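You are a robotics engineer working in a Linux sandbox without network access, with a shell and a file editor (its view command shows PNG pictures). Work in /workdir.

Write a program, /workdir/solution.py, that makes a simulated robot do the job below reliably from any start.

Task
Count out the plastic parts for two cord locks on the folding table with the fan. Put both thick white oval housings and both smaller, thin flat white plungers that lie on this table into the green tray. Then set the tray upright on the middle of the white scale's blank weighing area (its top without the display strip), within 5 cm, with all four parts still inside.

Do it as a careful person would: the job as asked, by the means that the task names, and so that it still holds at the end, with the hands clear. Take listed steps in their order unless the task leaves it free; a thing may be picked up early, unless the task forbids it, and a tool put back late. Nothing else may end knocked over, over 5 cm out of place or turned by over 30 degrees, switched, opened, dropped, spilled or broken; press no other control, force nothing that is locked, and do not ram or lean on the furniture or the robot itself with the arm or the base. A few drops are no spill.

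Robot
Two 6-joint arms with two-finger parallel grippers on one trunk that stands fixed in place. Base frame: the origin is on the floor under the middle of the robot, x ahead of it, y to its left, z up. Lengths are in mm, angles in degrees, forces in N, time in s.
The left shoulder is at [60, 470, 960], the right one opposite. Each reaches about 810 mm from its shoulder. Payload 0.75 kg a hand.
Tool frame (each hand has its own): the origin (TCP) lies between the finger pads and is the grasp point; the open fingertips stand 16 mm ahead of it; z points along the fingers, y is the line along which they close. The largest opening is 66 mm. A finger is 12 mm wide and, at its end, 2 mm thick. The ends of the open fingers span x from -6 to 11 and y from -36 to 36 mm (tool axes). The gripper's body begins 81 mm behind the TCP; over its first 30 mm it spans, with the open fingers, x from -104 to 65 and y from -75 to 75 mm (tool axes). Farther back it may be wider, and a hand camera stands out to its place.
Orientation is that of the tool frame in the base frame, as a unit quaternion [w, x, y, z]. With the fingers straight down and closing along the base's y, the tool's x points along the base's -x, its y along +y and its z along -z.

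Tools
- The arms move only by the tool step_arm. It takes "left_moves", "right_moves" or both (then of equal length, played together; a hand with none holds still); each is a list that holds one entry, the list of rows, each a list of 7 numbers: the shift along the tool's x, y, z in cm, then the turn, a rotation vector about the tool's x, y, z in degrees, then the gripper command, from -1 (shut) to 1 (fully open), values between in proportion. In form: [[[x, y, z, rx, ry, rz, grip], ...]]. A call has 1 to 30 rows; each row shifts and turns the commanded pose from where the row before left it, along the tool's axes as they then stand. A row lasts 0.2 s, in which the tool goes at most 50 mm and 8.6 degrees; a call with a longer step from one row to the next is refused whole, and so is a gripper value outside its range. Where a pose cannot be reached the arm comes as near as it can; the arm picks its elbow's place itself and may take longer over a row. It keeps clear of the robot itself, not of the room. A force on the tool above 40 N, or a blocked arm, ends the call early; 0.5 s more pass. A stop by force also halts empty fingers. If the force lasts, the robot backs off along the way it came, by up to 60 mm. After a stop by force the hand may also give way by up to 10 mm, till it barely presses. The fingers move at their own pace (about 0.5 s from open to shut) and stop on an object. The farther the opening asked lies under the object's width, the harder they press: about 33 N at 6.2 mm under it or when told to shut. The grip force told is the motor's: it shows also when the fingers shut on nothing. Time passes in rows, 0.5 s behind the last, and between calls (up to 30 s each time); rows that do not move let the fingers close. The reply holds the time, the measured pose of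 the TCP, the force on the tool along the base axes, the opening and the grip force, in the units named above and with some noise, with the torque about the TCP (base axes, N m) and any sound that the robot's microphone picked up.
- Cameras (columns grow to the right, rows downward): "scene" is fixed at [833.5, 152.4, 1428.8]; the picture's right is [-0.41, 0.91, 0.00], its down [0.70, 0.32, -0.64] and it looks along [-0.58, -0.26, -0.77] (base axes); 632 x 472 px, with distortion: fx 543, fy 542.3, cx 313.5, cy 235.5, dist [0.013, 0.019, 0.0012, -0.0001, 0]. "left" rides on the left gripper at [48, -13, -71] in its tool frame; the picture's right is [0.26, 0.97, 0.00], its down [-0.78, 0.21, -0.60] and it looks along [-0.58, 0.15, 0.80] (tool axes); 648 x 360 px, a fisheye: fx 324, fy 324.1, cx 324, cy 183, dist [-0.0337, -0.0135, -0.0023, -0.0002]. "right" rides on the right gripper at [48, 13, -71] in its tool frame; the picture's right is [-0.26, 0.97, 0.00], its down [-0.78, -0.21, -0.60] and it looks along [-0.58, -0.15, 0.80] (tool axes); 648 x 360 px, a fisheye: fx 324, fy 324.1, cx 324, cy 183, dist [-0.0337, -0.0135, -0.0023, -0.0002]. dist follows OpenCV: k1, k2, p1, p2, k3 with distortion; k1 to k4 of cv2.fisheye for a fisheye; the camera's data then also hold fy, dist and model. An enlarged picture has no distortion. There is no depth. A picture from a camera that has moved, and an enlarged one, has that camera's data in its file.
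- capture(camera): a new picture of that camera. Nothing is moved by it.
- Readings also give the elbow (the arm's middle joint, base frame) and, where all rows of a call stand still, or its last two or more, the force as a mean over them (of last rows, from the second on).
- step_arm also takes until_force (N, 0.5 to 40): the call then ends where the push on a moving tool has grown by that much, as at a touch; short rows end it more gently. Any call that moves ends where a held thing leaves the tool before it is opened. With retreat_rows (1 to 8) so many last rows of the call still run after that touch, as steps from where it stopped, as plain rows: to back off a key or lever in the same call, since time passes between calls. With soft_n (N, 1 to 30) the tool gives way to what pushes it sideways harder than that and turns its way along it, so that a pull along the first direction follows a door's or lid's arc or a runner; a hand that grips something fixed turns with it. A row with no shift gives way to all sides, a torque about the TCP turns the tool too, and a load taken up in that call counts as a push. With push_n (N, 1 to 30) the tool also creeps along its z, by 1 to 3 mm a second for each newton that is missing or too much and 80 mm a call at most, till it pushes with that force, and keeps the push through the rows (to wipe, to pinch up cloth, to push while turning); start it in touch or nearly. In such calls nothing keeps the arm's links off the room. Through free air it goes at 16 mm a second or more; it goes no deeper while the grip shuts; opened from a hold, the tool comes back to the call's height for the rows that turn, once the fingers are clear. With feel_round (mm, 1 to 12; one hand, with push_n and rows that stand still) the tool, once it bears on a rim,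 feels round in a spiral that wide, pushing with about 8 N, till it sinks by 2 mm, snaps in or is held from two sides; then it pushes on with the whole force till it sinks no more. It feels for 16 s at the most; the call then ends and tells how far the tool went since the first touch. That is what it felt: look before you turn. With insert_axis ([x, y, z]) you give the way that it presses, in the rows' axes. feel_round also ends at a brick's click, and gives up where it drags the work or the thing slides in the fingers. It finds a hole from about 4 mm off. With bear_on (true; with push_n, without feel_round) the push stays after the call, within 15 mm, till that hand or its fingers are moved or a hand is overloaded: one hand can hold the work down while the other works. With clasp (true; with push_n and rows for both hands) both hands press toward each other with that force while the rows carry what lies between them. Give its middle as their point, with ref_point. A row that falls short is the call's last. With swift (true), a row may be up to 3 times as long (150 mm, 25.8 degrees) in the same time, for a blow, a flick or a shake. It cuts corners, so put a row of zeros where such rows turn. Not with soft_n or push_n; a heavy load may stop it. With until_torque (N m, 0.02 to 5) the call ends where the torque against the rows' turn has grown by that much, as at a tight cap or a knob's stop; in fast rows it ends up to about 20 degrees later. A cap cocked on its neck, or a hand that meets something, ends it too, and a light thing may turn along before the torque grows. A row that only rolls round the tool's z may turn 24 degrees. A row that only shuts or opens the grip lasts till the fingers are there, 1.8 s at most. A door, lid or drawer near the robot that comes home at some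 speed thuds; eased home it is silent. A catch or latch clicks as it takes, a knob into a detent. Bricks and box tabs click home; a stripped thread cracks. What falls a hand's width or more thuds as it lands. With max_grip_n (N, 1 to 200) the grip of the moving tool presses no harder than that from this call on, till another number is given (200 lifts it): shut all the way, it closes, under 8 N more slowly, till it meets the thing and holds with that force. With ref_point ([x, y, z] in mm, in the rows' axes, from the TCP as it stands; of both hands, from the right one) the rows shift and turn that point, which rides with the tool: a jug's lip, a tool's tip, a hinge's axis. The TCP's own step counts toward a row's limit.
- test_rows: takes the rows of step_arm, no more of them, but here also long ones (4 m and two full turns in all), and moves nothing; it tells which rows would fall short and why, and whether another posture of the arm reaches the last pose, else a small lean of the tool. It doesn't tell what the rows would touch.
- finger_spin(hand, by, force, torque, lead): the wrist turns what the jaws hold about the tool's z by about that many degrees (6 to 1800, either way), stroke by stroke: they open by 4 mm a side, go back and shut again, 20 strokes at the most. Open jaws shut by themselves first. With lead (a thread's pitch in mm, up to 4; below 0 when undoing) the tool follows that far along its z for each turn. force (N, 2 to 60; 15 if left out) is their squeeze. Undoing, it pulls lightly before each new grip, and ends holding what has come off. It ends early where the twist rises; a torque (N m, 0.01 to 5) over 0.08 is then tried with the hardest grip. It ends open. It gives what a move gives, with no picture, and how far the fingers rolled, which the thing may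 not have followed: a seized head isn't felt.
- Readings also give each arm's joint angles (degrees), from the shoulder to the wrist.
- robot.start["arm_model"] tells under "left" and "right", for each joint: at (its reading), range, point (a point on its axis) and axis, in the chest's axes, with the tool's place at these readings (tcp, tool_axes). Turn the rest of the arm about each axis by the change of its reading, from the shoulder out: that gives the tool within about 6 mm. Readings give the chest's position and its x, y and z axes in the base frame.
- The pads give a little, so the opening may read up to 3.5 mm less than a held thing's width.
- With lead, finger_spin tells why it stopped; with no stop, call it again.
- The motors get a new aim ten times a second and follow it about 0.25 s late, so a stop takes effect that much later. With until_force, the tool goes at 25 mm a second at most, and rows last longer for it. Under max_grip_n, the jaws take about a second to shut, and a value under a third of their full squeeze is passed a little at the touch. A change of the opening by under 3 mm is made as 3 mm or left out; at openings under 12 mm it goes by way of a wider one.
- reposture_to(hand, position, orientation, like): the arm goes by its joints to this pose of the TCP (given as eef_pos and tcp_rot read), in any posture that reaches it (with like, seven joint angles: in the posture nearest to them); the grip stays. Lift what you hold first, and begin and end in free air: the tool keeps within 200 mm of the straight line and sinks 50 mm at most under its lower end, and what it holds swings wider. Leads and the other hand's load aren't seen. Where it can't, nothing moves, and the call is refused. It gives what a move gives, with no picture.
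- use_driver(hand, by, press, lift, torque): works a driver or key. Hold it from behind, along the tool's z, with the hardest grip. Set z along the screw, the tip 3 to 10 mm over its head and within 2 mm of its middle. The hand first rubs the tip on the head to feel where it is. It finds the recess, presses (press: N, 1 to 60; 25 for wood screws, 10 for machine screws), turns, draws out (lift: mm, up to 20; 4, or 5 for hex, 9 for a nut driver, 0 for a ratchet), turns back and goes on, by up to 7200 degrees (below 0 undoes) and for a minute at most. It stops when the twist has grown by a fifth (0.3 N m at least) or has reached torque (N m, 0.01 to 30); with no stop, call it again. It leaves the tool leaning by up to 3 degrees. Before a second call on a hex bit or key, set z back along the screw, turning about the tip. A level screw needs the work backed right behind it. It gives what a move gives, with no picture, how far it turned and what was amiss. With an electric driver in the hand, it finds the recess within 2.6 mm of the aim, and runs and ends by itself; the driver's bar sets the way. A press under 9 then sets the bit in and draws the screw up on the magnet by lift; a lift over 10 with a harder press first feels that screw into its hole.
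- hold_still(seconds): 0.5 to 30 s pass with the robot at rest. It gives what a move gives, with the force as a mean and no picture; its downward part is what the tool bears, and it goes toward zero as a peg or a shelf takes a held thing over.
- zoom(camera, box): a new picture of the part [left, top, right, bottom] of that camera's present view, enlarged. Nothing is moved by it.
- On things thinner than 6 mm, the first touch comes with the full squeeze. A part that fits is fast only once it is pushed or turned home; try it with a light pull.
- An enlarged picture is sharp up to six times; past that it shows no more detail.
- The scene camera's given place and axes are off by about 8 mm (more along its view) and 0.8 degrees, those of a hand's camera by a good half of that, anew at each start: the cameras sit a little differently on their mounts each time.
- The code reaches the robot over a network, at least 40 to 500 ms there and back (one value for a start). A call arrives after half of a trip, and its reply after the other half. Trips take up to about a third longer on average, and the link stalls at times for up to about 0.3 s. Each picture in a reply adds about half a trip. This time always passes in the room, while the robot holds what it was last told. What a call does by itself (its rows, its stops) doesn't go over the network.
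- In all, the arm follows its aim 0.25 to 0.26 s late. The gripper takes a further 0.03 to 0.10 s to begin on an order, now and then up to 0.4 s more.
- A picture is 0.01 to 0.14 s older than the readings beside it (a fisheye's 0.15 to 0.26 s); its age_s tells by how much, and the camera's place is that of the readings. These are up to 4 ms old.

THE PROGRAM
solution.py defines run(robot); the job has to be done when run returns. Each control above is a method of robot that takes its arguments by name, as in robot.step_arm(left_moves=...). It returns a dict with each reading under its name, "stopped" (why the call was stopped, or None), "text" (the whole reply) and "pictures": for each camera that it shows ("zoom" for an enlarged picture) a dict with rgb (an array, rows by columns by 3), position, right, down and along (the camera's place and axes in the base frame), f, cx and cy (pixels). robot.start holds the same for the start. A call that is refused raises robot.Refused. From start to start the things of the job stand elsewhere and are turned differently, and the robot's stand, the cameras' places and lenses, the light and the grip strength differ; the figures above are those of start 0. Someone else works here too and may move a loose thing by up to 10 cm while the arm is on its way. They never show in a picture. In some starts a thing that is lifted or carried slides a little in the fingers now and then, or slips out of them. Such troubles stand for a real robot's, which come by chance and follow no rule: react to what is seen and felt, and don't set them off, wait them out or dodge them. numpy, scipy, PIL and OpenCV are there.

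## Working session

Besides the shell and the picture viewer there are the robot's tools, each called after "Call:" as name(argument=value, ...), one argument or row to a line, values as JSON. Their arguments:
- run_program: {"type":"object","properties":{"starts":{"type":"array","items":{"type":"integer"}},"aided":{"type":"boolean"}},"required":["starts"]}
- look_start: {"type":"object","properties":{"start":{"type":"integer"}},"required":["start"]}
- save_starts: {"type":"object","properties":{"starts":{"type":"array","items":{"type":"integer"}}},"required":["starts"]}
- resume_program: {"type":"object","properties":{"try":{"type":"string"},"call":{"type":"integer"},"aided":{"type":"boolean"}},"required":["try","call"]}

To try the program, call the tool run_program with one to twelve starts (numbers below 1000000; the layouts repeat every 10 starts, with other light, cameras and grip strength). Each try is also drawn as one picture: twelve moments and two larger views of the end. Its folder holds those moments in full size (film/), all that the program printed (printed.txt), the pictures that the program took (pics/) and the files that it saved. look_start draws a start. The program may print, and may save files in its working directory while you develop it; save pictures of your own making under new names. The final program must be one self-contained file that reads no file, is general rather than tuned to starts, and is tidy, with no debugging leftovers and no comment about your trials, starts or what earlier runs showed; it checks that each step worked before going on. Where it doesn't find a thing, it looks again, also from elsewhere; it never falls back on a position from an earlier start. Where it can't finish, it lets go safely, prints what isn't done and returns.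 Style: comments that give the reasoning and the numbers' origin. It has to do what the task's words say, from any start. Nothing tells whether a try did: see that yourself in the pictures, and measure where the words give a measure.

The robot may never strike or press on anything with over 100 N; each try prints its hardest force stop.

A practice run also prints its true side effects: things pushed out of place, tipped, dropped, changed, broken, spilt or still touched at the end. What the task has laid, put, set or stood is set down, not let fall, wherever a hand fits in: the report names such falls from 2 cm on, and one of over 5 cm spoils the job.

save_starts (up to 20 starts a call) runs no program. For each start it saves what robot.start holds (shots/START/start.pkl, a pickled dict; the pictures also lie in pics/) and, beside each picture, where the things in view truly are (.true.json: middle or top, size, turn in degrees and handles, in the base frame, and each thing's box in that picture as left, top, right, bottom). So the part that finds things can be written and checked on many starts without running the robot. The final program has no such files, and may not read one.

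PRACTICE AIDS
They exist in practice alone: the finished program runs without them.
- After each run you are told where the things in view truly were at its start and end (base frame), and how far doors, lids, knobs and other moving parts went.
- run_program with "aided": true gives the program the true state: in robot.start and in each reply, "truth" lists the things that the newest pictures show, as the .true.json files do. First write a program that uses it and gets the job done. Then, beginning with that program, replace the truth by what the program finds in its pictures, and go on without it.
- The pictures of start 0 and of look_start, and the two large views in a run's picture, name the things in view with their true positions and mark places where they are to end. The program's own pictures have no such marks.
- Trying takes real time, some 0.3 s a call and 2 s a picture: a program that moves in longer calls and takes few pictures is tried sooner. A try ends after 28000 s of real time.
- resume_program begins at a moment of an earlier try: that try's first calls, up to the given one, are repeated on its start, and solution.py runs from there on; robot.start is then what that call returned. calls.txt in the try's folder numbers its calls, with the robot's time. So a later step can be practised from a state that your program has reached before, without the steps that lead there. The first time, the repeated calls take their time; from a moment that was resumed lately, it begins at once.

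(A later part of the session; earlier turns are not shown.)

```bash
cd /workdir/dev; cat p4_plan.py
```

```text
# -------------------------------------------------------------------------------------- planning

# Choices are ranked by cost. A margin that is just kept costs 10, one that is broken FORBIDDEN.
FORBIDDEN = 100.0
SHOULDER_Y = 470.0
MAX_STRETCH = 582.0   # shoulder to wrist; nearer the full 606 mm the joints' friction reads as a large force
MAX_TWIST = 140.0     # the wrist rolls 175 degrees either way, and a tilt takes up some of that
# The least gap and the gap that is ample. Where there is no other way, a finger may graze a light thing.
GAPS = {HOUSING: (-2, 8), PLUNGER: (-2, 8), TRAY: (-3, 14), SCALE: (-1, 12), BUTTON: (3, 15), FAN: (3, 35)}
FINGER_PLAY = 12.0    # opening beyond a part's width: twice the arm's error of 3 mm, on each side
WALL_OPENING = 36.0   # passes the tray's rim with about 12 mm to spare on each side
WALL_DEPTH = 23.0     # how far the fingers reach down the 32 mm wall; they stay above the parts
LEVEL_ROLL = 12.0     # holds the tray level: its wall leans out by 5 degrees, and it droops by 7 in the pads


def margin_cost(gap, least, ample):
    return 10 * ramp(gap, ample, least) ** 2 + (FORBIDDEN + least - gap) * (gap < least)


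@dataclass(eq=False)
class Choice:
    cost: float
    arm: Arm
    pose: Pose
    thing: Thing = None
    span: float = 0.0      # of a part, along the line on which the fingers close
    hold: tuple = ()       # of the tray: the arguments of wall_pose


def cheapest(choices, purpose=None):
    """The best choice that keeps all margins; None if there is none, or a setback if a purpose is named."""
    best = min((c for c in choices if c.cost < FORBIDDEN), key=lambda c: c.cost, default=None)
    if purpose and not best:
        raise Setback("there is no safe way to " + purpose)
    return best


def wall_pose(tray, wall, offset, way, lean, roll=LEVEL_ROLL):
    """The pose that pinches the wall facing `wall` (own axes), with the camera looking along it one `way`."""
    outward = tray.yaw + wall
    half = (TRAY.width if wall % 180 else TRAY.length) / 2 - TRAY_FLANGE
    rim = tray.xy + half * toward(outward) + offset * toward(outward + 90)
    R = attitude(outward + 90 * way, lean, -way * roll)
    return Pose.putting(TIP - WALL_DEPTH * Z, np.append(rim, tray.top), R)


def rest_place(arm):
    """Above the table's near edge on the arm's own side: 100 mm over the bench, out of the other's way."""
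    return np.array([265.0, np.copysign(290, arm.shoulder[1]), 950.0])


def rest_pose(arm, watched):
    """At the rest place, with the camera turned to a point of the table."""
    def aim(pose):
        eye = pose.of(arm.sight(0))
        line = np.append(watched, TABLE_Z) - eye
        return (pose.of(arm.sight(1)) - eye) @ line / norm(line)

    return max((Pose(rest_place(arm), attitude(heading, lean))
                for heading in range(-85, 86, 5) for lean in (0, 10, 20)), key=aim)


class Room:
    """Where things are believed to be, and how a hand can move among them."""

    def __init__(self):
        self.tray = self.scale = self.fan = None
        self.posts = []
        self.places = grid(FIELD_MIDDLE, FIELD_HALF + 80, 4)
        self.inland = None   # how far inside the table's edge these places lie
        self.contents = []   # the parts in the tray
        self.nearby = []     # the parts on the table in the last close look
        self.tried = []      # the poses of all grasps so far

    def support(self, xy):
        """Height under a tray at xy. It begins to ride up where its floor reaches the scale's edge."""
        return TABLE_Z + SCALE.height * ramp(self.scale.beside(xy), TRAY.width / 2 - TRAY_WALL, 0)

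    def move_tray(self, tray):
        """Note that the tray has moved, with what lies in it."""
        old, self.tray = self.tray, tray
        self.contents = [replace(part, xy=tray.at((part.xy - old.xy) @ old.axes), base=tray.base + TRAY_FLOOR,
                                 yaw=part.yaw + tray.yaw - old.yaw) for part in self.contents]

    def cost(self, arm, pose, opening, ignored=()):
        tilt, twist = arm.tilt_and_twist(pose)
        cost = (2 * margin_cost(MAX_STRETCH - arm.stretch(pose), 0, 45) + margin_cost(MAX_TWIST - abs(twist), 0, 50)
                + abs(twist) / 90 + (norm(tilt) / 18) ** 2)
        if cost >= FORBIDDEN:
            return cost
        points = pose.of(hand_points(opening))
        button = self.scale and Thing(BUTTON, self.scale.at(TARE_BUTTON))
        for thing in (self.tray, self.scale, button, self.fan, *self.contents, *self.nearby):
            if thing and thing not in ignored:
                cost += 3 * margin_cost(thing.gap(points), *GAPS[thing.shape])
        if self.posts:
            # They are placed too roughly to forbid anything.
            cost += 30 * ramp(min(post.gap(points) for post in self.posts), 45, -15) ** 2
        if self.fan:
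            # The hand also has to come down to the pose, from 60 mm above.
            heads = self.fan.foot + (FAN_HEAD_HEIGHT - np.array([[0], [30], [60]])) * Z
            cost += 3 * margin_cost(norm(points[:, None] - heads).min() - FAN_HEAD_RADIUS, -5, 65)
        cost += margin_cost(np.maximum(points[:, 0] - BENCH_X, points[:, 2] - BENCH_Z).min(), 12, 40)
        # The other hand is at its rest place, within 125 mm of a point 80 mm above its grasp point.
        return cost + margin_cost(norm(points - rest_place(arm) * [1, -1, 1] - 80 * Z).min() - 125, 0, 50)

    def doubt(self, pose):
        """A grasp that comes up again has failed before, so it gives way to other good ones."""
        return 8 * sum(norm(pose.p - other.p) < 25 and pose.angle_to(other) < 35 for other in self.tried)

    def route(self, arm, goal):
        """The goal, after a detour point if that is clearer. A load stays low, so a slip does no harm."""
        start = arm.pose
        middle = arm.between(start, goal, 2)[0]

        def cost(via):
            poses = arm.between(start, via, 5) + arm.between(via, goal, 5)
            costs = [self.cost(arm, pose, max(arm.opening, 25)) for pose in poses]
            if arm.holding and arm.width > 6:
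                # A white part that slipped onto the white scale would be hard to find again.
                costs = np.add(costs, [20 * (self.scale.beside(pose.of(TIP)) < 15) for pose in poses])
            return np.mean(costs) + norm(via.p - middle.p) / 50

        detours = itertools.product((0, -60, 60, -120), (0, -80, 80), (0,) if arm.holding else (0, 70))
        return min((middle.shifted(np.array(detour)) for detour in detours), key=cost), goal

    def looks(self, arm, point, distance):
        """Poses from which the camera sees the point between the open fingers."""
        radial = bearing(point - arm.shoulder)
        for twist, lean in itertools.product((0, -30, 30, -60, 60), (-10, 0, 10, 20)):
            pose = Pose.putting(arm.sight(distance), point, attitude(radial + twist, lean))
            # The camera looks forward as it is, so leaning back gives the steeper view.
            yield Choice(self.cost(arm, pose, OPEN) + lean / 8, arm, pose)

    def part_grasps(self, arm, part, skews=(0, -10, 10)):
        """Across or along the part. The fingers turn it straight if they come down askew."""
        shape = part.shape
        for quarter, skew, lean in itertools.product(range(4), skews, (-20, -10, 0, 10, 20, 30)):
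            span = round(np.abs(toward(90 * quarter + skew)) @ [shape.width, shape.length]
                         - 2 * shape.corner * (np.abs(toward(skew)).sum() - 1))
            pose = Pose.putting(TIP, part.foot, attitude(part.yaw + 90 * quarter + skew, lean))
            # The housing's ends are round, and the plunger has its pin on a long side.
            uneven = quarter % 2 == (shape is HOUSING)
            cost = max(self.cost(arm, pose.shifted(-back * pose.R[:, 2]), span + FINGER_PLAY, [part])
                       for back in (0, 20, 40, 60))
            yield Choice(cost + 2 * uneven + (skew / 7) ** 2 + self.doubt(pose), arm, pose, part, span)

    def ways_down(self, arm, point, span):
        """Poses that bring a held part to the point."""
        radial = bearing(point - arm.shoulder)
        for twist, lean in itertools.product((0, -30, 30), (0, 10, 17, 24, 31)):
            pose = Pose.putting(TIP, point, attitude(radial + twist, lean))
            yield Choice(self.cost(arm, pose, span + FINGER_PLAY, self.contents), arm, pose)

    def part_places(self, arm, span):
        """Poses that lay a part in the tray: 24 mm or more from its walls, and apart so that all show."""
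        for spot in itertools.product((-36, -18, 0, 18, 36), (-22, -8, 8, 22)):
            point = np.append(self.tray.at(spot), self.tray.base + TRAY_FLOOR)
            # The outer spots come first, as they leave more room for the next part.
            crowding = 4 - norm(spot) / 10 + sum(50 * ramp(p.beside(point), 28, 0) ** 2 for p in self.contents)
            for way in self.ways_down(arm, point, span):
                yield replace(way, cost=way.cost + crowding)

    def stops(self, thing):
        """Free places where one arm can leave the thing for the other, the easiest for both first."""
        room_needed = thing.shape.length / 2 + 40
        free = self.inland > room_needed
        for other in (self.tray, self.scale, *self.nearby):
            if other is not thing:
                free &= other.beside(self.places) > room_needed
        places = self.places[::5, ::5][free[::5, ::5]]
        reach = np.hypot(places[:, 0], np.abs(places[:, 1]) + SHOULDER_Y)
        return [replace(thing, xy=xy, base=TABLE_Z) for xy in places[np.argsort(reach)]
                if norm(xy - thing.xy) > 30][:30]

    def tray_grasps(self, arm, goal):
        """Holds on the tray's wall with which the arm can both lift it and set it down as `goal`."""
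        for hold in itertools.product((0, 90, 180, 270), (0, -15, 15), (1, -1), (0, -12, 12, -22, 22)):
            wall, offset, *_ = hold
            # The middle of a long wall gives the tray's weight the shortest lever.
            cost = 3 * (wall % 180 == 0) + abs(offset) / 5
            cost += self.cost(arm, wall_pose(goal, *hold), WALL_OPENING, [self.tray, self.scale, *self.contents])
            for roll in (LEVEL_ROLL, LEVEL_ROLL + 8):
                pose = wall_pose(self.tray, *hold, roll)
                lifting = self.cost(arm, pose, WALL_OPENING, [self.tray, *self.contents]) + (roll - LEVEL_ROLL) / 4
                yield Choice(cost + lifting + self.doubt(pose), arm, pose, goal, hold=(*hold, roll))
```

```bash
cd /workdir/dev; cat p5_job.py
```

```text
# --------------------------------------------------------------------------------------- the job

ROUNDS = 20        # six do the job when nothing goes wrong
SURE = 0.25        # the outline score from which a thing counts as seen
MOVED = 130.0      # how far off a thing is sought: the 100 mm that someone may move it, and a camera's error
TOLERANCE = 30.0   # of the 50 mm that the task allows; the rest is left for the error of looking


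def likeliest(*things):
    return max((thing for thing in things if thing and thing.score > SURE), key=lambda t: t.score, default=None)


class Watch:
    """Follows the tray or the scale with cameras that stand still, for a hand whose own view is blocked.

    Only changes are taken from them, so their errors of place cancel.
    """

    def __init__(self, cameras, thing):
        sightings = {camera: likeliest(find_outline(camera.look(), thing, MOVED)) for camera in cameras}
        self.sightings = {camera: seen for camera, seen in sightings.items() if seen}
        if self.sightings and all(norm(seen.xy - thing.xy) > 45 for seen in self.sightings.values()):
            raise Setback(f"the {thing.shape.name} has been moved")

    def follow(self, thing):
        """The thing as it has been moved since the last call, or None if no move shows."""
        for camera, before in sorted(self.sightings.items(), key=lambda item: -item[1].score):
            after = find_outline(camera.look(), before, MOVED)
            if after.score > max(SURE, 0.5 * before.score):
                # Up to 7 mm or degrees may come from the working hand hiding a part of the outline.
                if norm(after.xy - before.xy) < 7 and abs(after.yaw - before.yaw) < 7:
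                    return None

                def moved(old):
                    return replace(old, xy=old.xy + after.xy - before.xy, yaw=old.yaw + after.yaw - before.yaw)

                self.sightings = {each: moved(seen) for each, seen in self.sightings.items()}
                return moved(thing)
        return None


class Job:
    def __init__(self, robot):
        self.arms = [Arm(robot, "left"), Arm(robot, "right")]
        self.scene = SceneCamera(robot)
        self.room = Room()
        self.lost = True          # whether the whole table has to be looked over
        self.delivered = 0        # parts that were felt to be laid in the tray
        self.all_in_at = None     # the count in the tray at which the table was found bare
        self.visits = []          # which arm went where for a part
        self.false_leads = []     # where it then saw none

    # ---- getting about

    def other(self, arm):
        return self.arms[arm is self.arms[0]]

    def clear_height(self):
        """For the fingertips: 15 mm above the tray's rim."""
        return (self.room.tray.top if self.room.tray else TABLE_Z + TRAY.height) + 15

    def travel(self, arm, goal, pace=22.0):
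        if norm(goal.p - arm.pose.p) > 8 or goal.angle_to(arm.pose) > 4:
            arm.rise_to(self.clear_height(), pace)
            arm.move(*self.room.route(arm, goal), pace=pace)

    def rest(self, arm, watched):
        self.travel(arm, rest_pose(arm, watched))

    def watch(self, thing, working_arm):
        self.rest(self.other(working_arm), thing.xy)
        return Watch([self.other(working_arm), self.scene], thing)

    def best_look(self, point, distance, purpose=None):
        return cheapest((look for arm in self.arms for look in self.room.looks(arm, point, distance)), purpose)

    def take_up(self, look, point):
        """Only one hand is over the table at a time."""
        self.rest(self.other(look.arm), point[:2])
        self.travel(look.arm, look.pose)
        return look.arm

    def let_go(self):
        """Set down what a hand still holds, and take the open fingers up and clear."""
        for arm in self.arms:
            if arm.holding:
                arm.lower_to_touch(arm.tip)
                arm.grip(arm.width + 20)
            arm.rise_to(self.clear_height() + 10, pace=12)
            if arm.opening < OPEN:
                arm.grip(OPEN)

    # ---- looking

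    def survey(self):
        """Find the tray, the scale and what stands in the way, from high above all of them."""
        room = self.room
        views = [arm.look() for arm in self.arms]
        for arm, y in itertools.product(self.arms, (380, 60)):
            self.rest(arm, [480, np.copysign(y, arm.shoulder[1])])
            views.append(arm.look())
        views.append(self.scene.look())

        def find(view, shape, *more):
            return find_outline(view, Thing(shape, FIELD_MIDDLE), FIELD_HALF, *more)

        tray = likeliest(*(find(view, TRAY) for view in views))
        scale = likeliest(*(face_scale(view, find(view, SCALE)) for view in views))
        if not (tray and scale):
            raise Setback("the tray or the scale is not to be seen")
        room.scale = scale
        room.tray = replace(tray, base=room.support(tray.xy))
        room.fan = likeliest(room.fan, *(find(view, FAN, 0, scale) for view in views))
        room.inland = find_table(views, room.places)
        open_table = np.all([room.inland > 0] + [t.beside(room.places) > 45 for t in (tray, scale, room.fan) if t], 0)
        room.posts = find_posts(views[:-1], room.places, open_table)
        self.lost = False

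    def inspect(self, thing, distance):
        """Look down on the tray or the scale, following it if it was moved."""
        for _ in range(3):
            arm = self.take_up(self.best_look(thing.foot, distance, f"look at the {thing.shape.name}"), thing.foot)
            view = arm.look()
            expected, thing = thing, likeliest(find_outline(view, thing, MOVED))
            if not thing:
                break
            # Within 20 mm of the aim, the fingers hide none of the tray's floor.
            if norm(thing.xy - expected.xy) < 20:
                return arm, view, thing
        self.lost = True
        raise Setback(f"the {expected.shape.name} is not where it was")

    def look_into_tray(self):
        room = self.room
        arm, view, tray = self.inspect(room.tray, 260)
        if max(tray.base, room.support(tray.xy)) > TABLE_Z:
            room.scale = likeliest(find_outline(view, room.scale, MOVED)) or room.scale
            tray = find_outline(view, replace(tray, base=room.support(tray.xy)), 20, 15)
        room.tray = tray
        close = arm.zoom(view.box_round(tray.foot, 85))
        room.contents = [part for part in find_parts(close, tray.xy, 72, tray.base + TRAY_FLOOR)
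                         if tray.beside(part.xy) < -TRAY_WALL]

    def viewpoints(self):
        """The cameras as they stand; then the hands all round the tray, and all over the table."""
        yield from (self.scene, *self.arms)
        places = [self.room.tray.xy + 110 * toward(angle) for angle in (0, 120, 240)]
        for place in places + list(itertools.product((300, 490), (-380, -180, 120, 350))):
            point = np.append(place, TABLE_Z)
            look = self.best_look(point, 330)
            if look:
                yield self.take_up(look, point)

    def search(self):
        """A part that still lies on the table, or None."""
        for camera in self.viewpoints():
            view = camera.look()
            for place in find_specks(view)[:4]:
                box = view.box_round(np.append(place, TABLE_Z), 40)
                if box and sum(norm(place - lead) < 20 for lead in self.false_leads) < 2:
                    for part in find_parts(camera.zoom(box), place, 15):
                        return part
        self.all_in_at = len(self.room.contents)
        return None

    # ---- the parts

    def fetch(self, part):
        room = self.room

        def effort(arm):
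            """The part's place is still rough, so a margin that seems broken does not rule an arm out yet."""
            grasp = min(room.part_grasps(arm, part), key=lambda c: c.cost)
            return 2 * grasp.cost + min(FORBIDDEN, *(c.cost for c in room.part_places(arm, grasp.span)))

        # An arm that has been here before has failed, so the other gets its turn if it is not much worse.
        arm = min(self.arms, key=lambda arm: effort(arm) + 25 * sum(
            visitor is arm and norm(xy - part.xy) < 12 for visitor, xy in self.visits))
        self.visits.append((arm, part.xy))
        watch = self.watch(room.tray, arm)
        grasp = self.choose_grasp(arm, part, watch)
        room.tried.append(grasp.pose)
        self.pick(grasp)
        self.lay_in_tray(grasp, watch)

    def choose_grasp(self, arm, part, watch):
        """Look at the part and its neighbours from 100 mm above, and choose the grasp by that one view."""
        room = self.room
        self.travel(arm, cheapest(room.looks(arm, part.foot, 210), "look at the part").pose)
        view = arm.look()
        tray, room.scale = (
            thing.beside(part.xy) < 60 and likeliest(find_outline(view, thing, 25, 7.5)) or thing
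            for thing in (watch.follow(room.tray) or room.tray, room.scale))
        room.move_tray(tray)
        room.nearby = [p for p in find_parts(view, part.xy, 60) if tray.beside(p.xy) > -TRAY_FLANGE]
        if not room.nearby:
            self.false_leads.append(part.xy)
            raise Setback("no part lies where one was seen")
        skews = (0, -10, 10, -22, 22, -36, 36)
        return cheapest((c for p in room.nearby for c in room.part_grasps(arm, p, skews)), "grasp the part")

    def pick(self, grasp):
        arm, part, R = grasp.arm, grasp.thing, grasp.pose.R
        arm.opening = grasp.span + FINGER_PLAY
        self.travel(arm, grasp.pose.shifted(-60 * R[:, 2]))
        # An error of the camera's angle counts only with the part's distance from the fingertips, so each
        # look from nearer cuts it down. At 14 mm the fingertips still pass over a housing.
        for above in (-36 * R[:, 2], 14 * Z):
            arm.move(Pose.putting(TIP, part.foot + above, R), pace=12)
            seen = [p for p in find_parts(arm.look(), part.xy, 25, least=0.55)
                    if norm(p.xy - part.xy) < 16 and abs(wrap(p.yaw - part.yaw, 180)) < 20]
            if not seen:
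                raise Setback("the part no longer lies as it did")
            part = min(seen, key=lambda p: norm(p.xy - part.xy) + 8 * (p.shape is not part.shape))
        arm.move(Pose.putting(TIP, part.foot + 11 * Z, R), pace=8, settle=0)
        arm.lower_to_touch(part.foot)
        felt = arm.tip[2] - TABLE_Z
        arm.grip(0)
        # The pads give up to 3.5 mm, and the plunger's pin adds 2 mm to its width.
        if not part.shape.width - 4 < arm.width < grasp.span + 3:
            raise Setback(f"the fingers closed to {arm.width:.0f} mm, which is not the {part.shape.name}")
        arm.height_error += np.clip(felt, -3, 3)

    def lay_in_tray(self, grasp, watch):
        """Or, if this arm cannot reach into the tray, on the table for the other arm."""
        room, arm = self.room, grasp.arm
        room.nearby.remove(grasp.thing)
        for _ in range(4):
            inside = cheapest(room.part_places(arm, grasp.span))
            place = inside or cheapest((replace(way, cost=way.cost + rank)
                                        for rank, stop in enumerate(room.stops(grasp.thing))
                                        for way in room.ways_down(arm, stop.foot, grasp.span)), "pass the part on")
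            floor = place.pose.of(TIP)
            self.travel(arm, place.pose.shifted((self.clear_height() - floor[2]) * Z), pace=16)
            moved = watch.follow(room.tray)
            if not moved:
                break
            room.move_tray(moved)
        arm.move(place.pose.shifted(12 * Z), pace=10, settle=0)
        arm.lower_to_touch(floor)
        arm.grip(arm.width + 10)
        self.delivered += bool(inside)

    # ---- the tray

    def choose_tray_move(self):
        """Onto the scale if one arm can do that; else to a place on the table from which the other can."""
        room = self.room
        goal = replace(room.tray, xy=room.scale.at(BLANK_MIDDLE), base=room.scale.top)
        for stop in [goal] + room.stops(room.tray):
            choice = cheapest(c for arm in self.arms for c in room.tray_grasps(arm, stop))
            if choice:
                return choice
        raise Setback("there is no safe way to carry the tray")

    def grasp_tray(self, arm, hold):
        """As with the parts: two looks on the way down, the last with the fingertips 15 mm over the rim."""
        room = self.room

        def before_wall(back):
            pose = wall_pose(room.tray, *hold)
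            return pose.shifted(-back * pose.R[:, 2])

        for over_rim in (70, 15):
            self.travel(arm, before_wall(WALL_DEPTH + over_rim))
            seen = find_outline(arm.look(), room.tray, 24, 15)
            if seen.score < 0.6 * SURE:
                raise Setback("the tray no longer stands as it did")
            room.move_tray(seen)
        arm.opening = WALL_OPENING
        arm.move(before_wall(WALL_DEPTH + 10), pace=10, settle=2)
        arm.move(before_wall(0), pace=10, settle=0)
        arm.grip(0)
        if not arm.holding or arm.width > 6:
            raise Setback(f"the fingers closed to {arm.width:.0f} mm on the tray's 2 mm wall")

    def carry_tray(self):
        room = self.room
        _, view, scale = self.inspect(room.scale, 300)
        room.scale = face_scale(view, scale) or scale
        tray_beside_scale = find_outline(view, room.tray, 30, 15)
        choice = self.choose_tray_move()
        arm, goal, hold = choice.arm, choice.thing, choice.hold[:-1]
        watch = self.watch(room.scale, arm)
        room.tried.append(choice.pose)
        self.grasp_tray(arm, choice.hold)
        if tray_beside_scale.score > 2 * SURE:
            # The grasp has shown how far off that view put the tray, and so the scale too.
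            room.scale = replace(room.scale, xy=room.scale.xy + room.tray.xy - tray_beside_scale.xy)

        # The tray passes 20 mm above the scale, which leaves room for its droop and the arm's sag.
        lifted = replace(room.tray, base=room.scale.top + 20)
        arm.move(wall_pose(lifted, *hold), pace=8)
        room.scale = watch.follow(room.scale) or room.scale
        for _ in range(4):
            xy = room.scale.at(BLANK_MIDDLE) if goal.base > TABLE_Z else goal.xy
            arm.move(wall_pose(replace(lifted, xy=xy), *hold), pace=14)
            moved = watch.follow(room.scale)
            if not moved:
                break
            room.scale = moved
        room.move_tray(replace(lifted, xy=xy, base=goal.base))
        pose = wall_pose(room.tray, *hold)
        arm.move(pose.shifted(10 * Z), pace=6, settle=0)
        arm.lower_to_touch(pose.of(TIP))
        # In two steps, so that the tray settles while the fingers still steady it.
        for opening in (14, 28):
            arm.grip(opening)
        arm.move(arm.pose.shifted(-(WALL_DEPTH + 25) * arm.pose.R[:, 2]), pace=10, settle=0)

    # ---- the whole

    def missing(self):
        return Counter(WANTED) - Counter(part.shape for part in self.room.contents)

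    def tray_in_place(self):
        return not self.lost and norm(self.room.tray.xy - self.room.scale.at(BLANK_MIDDLE)) < TOLERANCE

    def next_step(self):
        """Do the next thing that is missing. True once all is done and the hands are clear."""
        self.let_go()
        self.room.nearby = []
        if self.lost:
            self.survey()
        self.look_into_tray()
        # Sight and touch should both count four. If only one does, a bare table has to bear it out.
        counted = [not self.missing(), self.delivered >= sum(WANTED.values())]
        if not (all(counted) or any(counted) and self.all_in_at == len(self.room.contents)):
            part = self.search()
            if part:
                self.fetch(part)
            elif not any(counted):
                raise Setback("a part is nowhere to be seen")
        elif not self.tray_in_place():
            self.carry_tray()
        else:
            for arm in self.arms:
                self.rest(arm, self.room.tray.xy)
            return True
        return False


def run(robot):
    job = Job(robot)
    for _ in range(ROUNDS):
        try:
            if job.next_step():
                print("Done: the tray stands on the scale with the four parts in it.")
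                return
        except (Setback, robot.Refused) as setback:
            print("Setback:", setback)
    try:
        job.let_go()
    except (Setback, robot.Refused) as setback:
        print("A hand could not get clear:", setback)
    for shape, number in job.missing().items():
        print(f"Not done: {number} {shape.name}(s) not seen in the tray.")
    if not job.tray_in_place():
        print("Not done: the tray is not on the middle of the scale's weighing area.")
```

```bash
cd /workdir/dev; cat p2_vision.py; cat hook.py; cat build.sh
```

```text
# ---------------------------------------------------------------------------------------- seeing

def grid(middle, half, step):
    """Points round `middle`, indexed [row along y, column along x]."""
    nx, ny = np.ceil(np.broadcast_to(half, 2) / step).astype(int)
    return middle + step * np.stack(np.meshgrid(np.arange(-nx, nx + 1), np.arange(-ny, ny + 1)), -1)


def disc(radius):
    return cv2.getStructuringElement(cv2.MORPH_ELLIPSE, (2 * radius + 1, 2 * radius + 1))


def correlate(layer, kernel):
    return cv2.filter2D(layer, -1, kernel.astype(np.float32), borderType=cv2.BORDER_CONSTANT)


class View:
    """One picture with its camera. `shift` corrects the camera's stated place."""

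    def __init__(self, picture, shift=0.0):
        self.rgb = cv2.GaussianBlur(np.asarray(picture["rgb"], np.float32), (0, 0), 0.8)
        self.position = np.asarray(picture["position"], float) + shift
        self.axes = np.array([picture["right"], picture["down"], picture["along"]], float).T
        self.focal = np.array([picture["f"], picture.get("fy", picture["f"])])
        self.centre = np.array([picture["cx"], picture["cy"]])
        self.fisheye = picture.get("model") == "fisheye"
        self.dist = picture.get("dist", np.zeros(5))

    def project(self, points):
        """Pixels of points, by OpenCV's lens models; far outside for what lies over 75 degrees off axis."""
        x, y, z = np.moveaxis((points - self.position) @ self.axes, -1, 0)
        r = np.hypot(x, y) + 1e-9
        angle = np.minimum(np.arctan2(r, z), 1.31)
        if self.fisheye:
            gain = angle * np.polyval([*self.dist[::-1], 1], angle ** 2) / r
            u, v = x * gain, y * gain
        else:
            k1, k2, p1, p2, k3 = self.dist
            x, y = x * np.tan(angle) / r, y * np.tan(angle) / r
            r2 = x * x + y * y
            gain = np.polyval([k3, k2, k1, 1], r2)
            u = x * gain + 2 * p1 * x * y + p2 * (r2 + 2 * x * x)
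            v = y * gain + 2 * p2 * x * y + p1 * (r2 + 2 * y * y)
        return np.where((angle < 1.31)[..., None], np.stack([u, v], -1) * self.focal + self.centre, -1e4)

    def from_above(self, layer, xy, z):
        """A layer of the picture laid out on the grid `xy` in the plane at height z; 0 where unseen."""
        pixels = self.project(np.dstack([xy, np.full(xy.shape[:2], z)])).astype(np.float32)
        return cv2.remap(layer.astype(np.float32), pixels, None, cv2.INTER_LINEAR)

    def box_round(self, point, radius):
        """The zoom box that holds a level circle round the point; None if that is out of view."""
        angles = np.radians(np.arange(0, 360, 30))
        pixels = self.project(point + radius * np.c_[np.cos(angles), np.sin(angles), 0 * angles])
        size = self.rgb.shape[1::-1]
        low, high = np.clip(pixels.min(0), 0, size), np.clip(pixels.max(0), 0, size)
        return [int(v) for v in (*low, *high)] if (high - low).min() >= 16 else None

    # Colours are judged by ratios, and brightness against the picture's own, as exposure and cast vary.

    @cached_property
    def value(self):
        return self.rgb.max(2) + 1

    @cached_property
    def brightness(self):
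        return self.value / np.percentile(self.value, 90)

    @cached_property
    def paleness(self):
        """The weakest channel: high for white alone, low for yellow, green and the black robot."""
        return self.rgb.min(2)

    @cached_property
    def yellowness(self):
        """About 0.5 on the table, 0.2 where it is overexposed, and near 0 on white."""
        return (self.rgb[..., :2].min(2) - self.rgb[..., 2]) / self.value

    @cached_property
    def green(self):
        r, g, b = np.moveaxis(self.rgb, 2, 0) / self.value
        return ramp(g - r, 0.06, 0.16) * ramp(g - b, 0.0, 0.06) * ramp(self.brightness, 0.12, 0.22)

    @cached_property
    def table(self):
        r, g, _ = np.moveaxis(self.rgb, 2, 0) / self.value
        return ramp(self.yellowness, 0.12, 0.2) * ramp(g - r, 0.1, 0.02) * ramp(self.brightness, 0.3, 0.45)

    @cached_property
    def white(self):
        return (ramp(self.yellowness, 0.18, 0.1) * ramp(self.paleness / self.value, 0.58, 0.7)
                * ramp(self.brightness, 0.5, 0.68) * (1 - self.green))

    def whiter_than_ground(self, middle, z):
        """The blue that a pixel has beyond the share which the ground round `middle` has.

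        Yellow and green are both poor in blue, so this holds in glare and in shadow.
        """
        blue, rest = self.rgb[..., 2], self.rgb[..., :2].max(2) + 1
        share, lit = (self.from_above(layer, grid(middle, 28, 1.5), z) for layer in (blue / rest, self.value))
        ground = np.percentile(np.append(share[(lit > 100) & (share < 0.9)], 0), 70)
        ground = np.clip(ground + 0.03, 0.5, 0.85)
        return np.clip((blue - ground * rest) / (1 - ground), 0, blue)


def find_outline(view, guess, half, turning=90, apart_from=None):
    """The tray, the scale or the fan's foot, within `half` of the guessed place and `turning` of its turn.

    The score is about the share of the outline that shows the thing's colour inside and not outside.
    What the black robot hides counts neither way, so a partly hidden thing is still placed rightly.
    """
    shape, best = guess.shape, guess
    own, other = (view.green, view.table + view.white) if shape is TRAY else (view.white, view.table)
    reach = np.hypot(shape.length, shape.width) / 2 + shape.height + 15
    # A few degrees of camera error stretch a picture by some per cent, hence the bands' widths.
    for step, band, span in ((6, 18, half), (3, 10, 24), (1.5, shape.length / 25, 6)):
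        xy = grid(best.xy, span + reach, step)
        inner, outer = (view.from_above(layer, xy, best.top) for layer in (own, other))
        allowed = ((np.abs(xy - best.xy) <= span) & (np.abs(xy - guess.xy) <= half)).all(-1)
        if apart_from:
            allowed &= apart_from.beside(xy) > shape.width / 3
        # Where only one straight edge shows, a faint pull toward the guess settles the place along it.
        bias = np.where(allowed, -0.01 * norm((xy - guess.xy) / half), -9)
        yaws = guess.yaw + np.arange(-turning, turning + 1, 7.5) if step > 2 else best.yaw + np.arange(-6, 7, 1.5)
        tried = []
        for yaw in yaws if turning else [guess.yaw]:
            d = replace(best, yaw=yaw).outlines_from(view.position, grid(best.xy, reach, step)).min(0)
            edge = -np.sign(d) * ramp(np.abs(d), 0, 0.4 * band) * ramp(np.abs(d), 1.5 * band, 0.6 * band)
            inside, outside, body = (k / k.sum() for k in (edge.clip(0), (-edge).clip(0), d < -band))
            # Both colours have to show, and no table may show through the thing.
            score = (np.sqrt((correlate(inner, inside) * correlate(outer, outside)).clip(0))
                     - 0.5 * correlate(inner, outside) - correlate(outer, 0.5 * inside + body) + bias)
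            i = np.unravel_index(np.argmax(score), score.shape)
            tried.append(replace(guess, xy=xy[i], yaw=yaw, score=float(score[i])))
        best = max(tried, key=lambda thing: thing.score)
    return best


def face_scale(view, scale):
    """The scale with its x pointing away from the display, or None if the dark tare button isn't seen."""
    xy = grid(scale.xy, 140, 1.5)
    pale = view.from_above(view.paleness, xy, scale.top)
    # Closing fills what is dark, under 30 mm across and enclosed by white; the button is 19 mm across.
    closed = cv2.morphologyEx(pale, cv2.MORPH_CLOSE, disc(10))
    spots = correlate((closed - pale) / (pale.max() + 1), disc(5) / disc(5).sum())
    ways = [scale, replace(scale, yaw=scale.yaw + 180)]
    darkness = [spots[norm(xy - way.at(TARE_BUTTON)) < 12].max() for way in ways]
    return ways[int(np.argmax(darkness))] if max(darkness) > max(0.15, 2 * min(darkness)) else None


def find_table(views, xy):
    """How far inside the table's edge each point of a 4 mm grid lies; small things on it count as table."""
    bare = np.any([view.from_above(view.table * (view.yellowness > 0.3), xy, TABLE_Z) > 0.5 for view in views], 0)
    top = ndimage.binary_fill_holes(cv2.morphologyEx(bare.astype(np.uint8), cv2.MORPH_CLOSE, disc(15)))
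    return 4 * ndimage.distance_transform_edt(top)


def find_posts(views, xy, open_table):
    """Where white things stand up from the open table.

    From its foot to 90 mm up such a place looks white in some steep view (in a flat one the table's own
    glare would too), and no view shows the table through it.
    """
    standing, empty = np.zeros((2, *xy.shape[:2]), bool)
    for view in views:
        whitish = (view.paleness > 0.55 * view.value) & (view.brightness > 0.4) & (view.yellowness < 0.22)
        whitish = ndimage.binary_fill_holes(whitish & (view.green < 0.5))
        column = np.all([view.from_above(whitish, xy, TABLE_Z + h) > 0.5 for h in (20, 45, 70, 90)], 0)
        standing |= ndimage.binary_erosion(column, disc(2)) & (norm(xy - view.position[:2]) < 300)
        empty |= ndimage.binary_erosion(view.from_above(view.table, xy, TABLE_Z + 50) > 0.5, disc(2))
    places = xy[standing & open_table & ~empty]
    return [Thing(POST, place) for place in 20.0 * np.unique(np.round(places / 20), axis=0)]


def find_specks(view):
    """Pale spots of about a part's size with table round them, likeliest first."""
    xy = grid(FIELD_MIDDLE, FIELD_HALF, 2)
    pale, table, bright = (view.from_above(layer, xy, TABLE_Z + 4)
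                           for layer in (view.paleness, view.table, view.brightness))
    # The top hat keeps what is under 40 mm across, so a part stands out even against the scale's edge.
    raised = cv2.morphologyEx(pale, cv2.MORPH_TOPHAT, disc(10))
    mask = (raised > np.maximum(30, 0.45 * cv2.dilate(raised, disc(6)))) & (bright > 0.4)
    labels, _ = ndimage.label(cv2.morphologyEx(mask.astype(np.uint8), cv2.MORPH_CLOSE, disc(1)))
    specks = []
    for number, cut in enumerate(ndimage.find_objects(labels), 1):
        extent = 2 * max(c.stop - c.start for c in cut)
        cut = tuple(slice(max(c.start - 7, 0), c.stop + 7) for c in cut)
        blob = (labels[cut] == number).astype(np.uint8)
        area = 4 * blob.sum()
        # From half a plunger up to three parts that touch.
        if 70 <= area <= 1500 and extent <= 80:
            on_table = table[cut][cv2.dilate(blob, disc(6)) > cv2.dilate(blob, disc(2))].mean()
            if on_table > 0.35:
                likeness = on_table * min(area, 250) * raised[cut][blob > 0].mean()
                specks.append((likeness, xy[cut][blob > 0].mean(0)))
    return [place for _, place in sorted(specks, key=lambda speck: -speck[0])]


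def part_template(part, eye, step):
    """A part's whiteness from the eye, drawn in the plane of its top, and the mask of what is compared."""
    xy = grid(part.xy, 20, step)
    outlines = part.outlines_from(eye, xy)
    # The lower half lies in shade.
    whole, lit = outlines.min(0), outlines[:len(outlines) // 2].min(0)
    picture = 0.5 * ramp(whole, 0.5, -0.5) + 0.5 * ramp(lit, 0.5, -0.5)
    for side in (-0.5, 0.5):
        hole = part.at([side * HOLE_PITCH, PLUNGER_HOLES_OFF_AXIS * (part.shape is PLUNGER)])
        picture -= 0.7 * ramp(norm(xy - hole) - HOLE_RADIUS, 0.5, -0.5)
    return picture, (whole < 2.0).astype(float)


def find_parts(view, middle, half, base=TABLE_Z, least=0.68):
    """The parts within `half` of `middle`, best first, by normalised correlation with their pictures."""
    step, white = 0.5, view.whiter_than_ground(middle, base)

    def match(shape, xy, yaws):
        pale = view.from_above(white, xy, base + shape.height) - 100
        scores = []
        for yaw in yaws:
            picture, mask = part_template(Thing(shape, middle, yaw, base), view.position, step)
            mask /= mask.sum()
            picture -= (picture * mask).sum()
            # The added 10 grey levels of spread keep grain on an even ground from matching.
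            spread = correlate(pale * pale, mask) - correlate(pale, mask) ** 2 + 10 ** 2
            scores.append(correlate(pale, picture * mask) / np.sqrt(spread * (picture ** 2 * mask).sum()))
        return np.max(scores, 0), yaws[np.argmax(scores, 0)]

    candidates = []
    xy = grid(middle, half + 16, step)
    for shape, period in ((HOUSING, 180), (PLUNGER, 360)):
        score, yaw = match(shape, xy, np.arange(0, period, 15.0))
        peaks = (score == ndimage.maximum_filter(score, 13)) & (score > least - 0.1)
        for i in zip(*np.nonzero(peaks & (np.abs(xy - middle) <= half).all(-1))):
            near = grid(xy[i], 22, step)
            fine, fine_yaw = match(shape, near, yaw[i] + np.arange(-10, 11, 2.0))
            j = np.unravel_index(np.argmax(fine * (norm(near - xy[i]) <= 2)), fine.shape)
            candidates.append(Thing(shape, near[j], fine_yaw[j], base, float(fine[j])))
    parts = []
    for part in sorted(candidates, key=lambda thing: -thing.score):
        if part.score > least and all(other.beside(part.xy) > 4 for other in parts):
            parts.append(part)
    return parts




# ======== dev hook
import time as _t, traceback as _tb, functools as _ft
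np.set_printoptions(precision=1,suppress=True,linewidth=220)
_F=[None];_TR={};_N=[0,0,0.0]
def _log(*a):
    if _F[0] is None: _F[0]=open('log.txt','w')
    print(*a,file=_F[0],flush=True)
def _s(x):
    if isinstance(x,Thing):
        key={'tray':'tray','scale':'kitchen scale','fan':'desk fan','housing':'cord','plunger':'cord'}.get(x.shape.name,'?')
        c=[(n,t) for n,ts in _TR.items() for t in ts if (n==key or (key in('cord','tray') and key in n))]
        e=''
        if c:
            n,t=min(c,key=lambda t:norm(x.xy-t[1]['centre'][:2]));e=' err%s'%np.round(x.xy-t['centre'][:2]).astype(int)
            if key=='cord' and x.shape.name not in n: e+='!TYPE'
        return '%s(%.0f,%.0f y%.0f b%.0f s%.2f%s)'%(x.shape.name,*x.xy,x.yaw,x.base-700,x.score,e)
    if isinstance(x,Pose): return 'P(%s h%.0f t%.0f)'%(np.round(x.of(TIP),1),bearing(-x.R[:,0]),np.degrees(np.arccos(min(1,-x.R[2,2]))))
    if isinstance(x,Choice): return 'C(%.1f %s %s %s %s st%.0f)'%(x.cost,x.arm.side,_s(x.pose),x.span or '',x.hold or '',x.arm.stretch(x.pose))
    if isinstance(x,Arm): return x.side
    if isinstance(x,View): return 'pic%s'%getattr(x,'n','')
    if isinstance(x,Shape): return x.name
    if isinstance(x,(list,tuple)): return '['+' '.join(_s(y) for y in x)+']'
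    if isinstance(x,(Job,Room,Watch)) or hasattr(x,'__next__'): return ''
    if isinstance(x,float): return '%.1f'%x
    return str(x)
def _wrap(f,name,pre=False):
    @_ft.wraps(f)
    def g(*a,**k):
        if pre: _log('>>',name,*[_s(x) for x in a],'call',_N[0],'t=%.0f'%_N[2])
        r=f(*a,**k)
        if not pre: _log('  ',name,*[_s(x) for x in a[:1] if isinstance(x,View)],'->',_s(r) if name!='find_posts' else [tuple(int(v) for v in p.xy) for p in r])
        return r
    return g
for _n in('find_outline','face_scale','find_posts','find_parts','cheapest','find_mount_error'): globals()[_n]=_wrap(globals()[_n],_n)
for _n in [n for n,f in vars(Job).items() if callable(f) and n not in('__init__','other','clear_height','travel','missing','tray_in_place','is_free','let_go','viewpoints','rest','best_look','take_up')]: setattr(Job,_n,_wrap(getattr(Job,_n),_n,True))
Watch.follow=_wrap(Watch.follow,'follow')
_vi=View.__init__
def _vinit(s,*a,**k): _vi(s,*a,**k);s.n=_N[1]
View.__init__=_vinit
_mv=Arm.move;_lt=Arm.lower_to_touch;_gr=Arm.grip;_Q=[None]
def _move(s,*g,**k):
    _mv(s,*g,**k)
    if _Q[0] is not None: _Q[0].append(round(float(s.tip[2]),1))
    else: _log('   move',s.side,_s(g[-1]),'err',s.tip-g[-1].of(TIP),'F',np.array(s.reading[s.side+'_wrist_force']),'via '+_s(g[0]) if len(g)>1 else '')
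def _low(s,*a,**k):
    _Q[0]=[round(float(s.tip[2]),1)]
    try: return _lt(s,*a,**k)
    finally: _log('   touch',s.side,_Q[0],'xyerr',(s.tip-a[0])[:2],'z %.1f'%s.tip[2],'F',np.array(s.reading[s.side+'_wrist_force']));_Q[0]=None
def _grip(s,o,*a,**k):
    _gr(s,o,*a,**k)
    if o<60:_log('   grip',s.side,'%.0f'%o,'->',s.width,_s(s.pose))
Arm.move=_move;Arm.lower_to_touch=_low;Arm.grip=_grip
_se=Setback.__init__
def _sinit(s,*a): _se(s,*a);_log('!! SETBACK',*a)
Setback.__init__=_sinit
class _Proxy:
    def __init__(s,r): s.r=r;s.start=r.start;s.Refused=r.Refused;s.note(r.start)
    def note(s,r):
        _N[2]=r.get('time_s',_N[2])
        T=r.get('truth') or []
        if isinstance(T,dict): T=T.get('things') or [t for v in T.values() for t in (v['things'] if isinstance(v,dict) else v)]
        new={}
        for t in T:
            if 'centre' in t: new.setdefault(t['name'],[]).append(t)
        for n,ts in new.items():
            if 'cord' not in n and n in _TR and len(ts)==1==len(_TR[n]) and norm(np.subtract(ts[0]['centre'],_TR[n][0]['centre']))>3: _log('   TRUTH moved',n,_TR[n][0]['centre'],'->',ts[0]['centre'],ts[0].get('yaw'))
        _TR.update(new)
    def __getattr__(s,n):
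        f=getattr(s.r,n)
        def g(**k):
            _N[0]+=1
            try: r=f(**k)
            except s.Refused as e: _log('!! REFUSED',n,e);raise
            if r.get('pictures'): _N[1]+=1
            if r.get('stopped') or 'ound' in r['text']: _log('!! STOP/SOUND call',_N[0],r['stopped'],[l for l in r['text'].split('\n') if 'ound' in l][:2])
            s.note(r);return r
        return g
_run=run
def run(robot):
    t=_t.time()
    try: _run(_Proxy(robot))
    except Exception as e: _log(_tb.format_exc());print('CRASH',repr(e))
    finally: print('calls',_N[0],'pics',_N[1],'sim %.0f'%_N[2],'real %.0f'%(_t.time()-t),'cpu %.0f'%_t.process_time())
cd /workdir/dev
cat p1_things.py p2_vision.py p3_arm.py p4_plan.py p5_job.py > clean.py
if [ "$1" = clean ]; then cp clean.py ../solution.py; else cat clean.py hook.py > ../solution.py; fi
python3 -c "import sys;sys.path.insert(0,'/workdir');sys.dont_write_bytecode=True;import solution"
```

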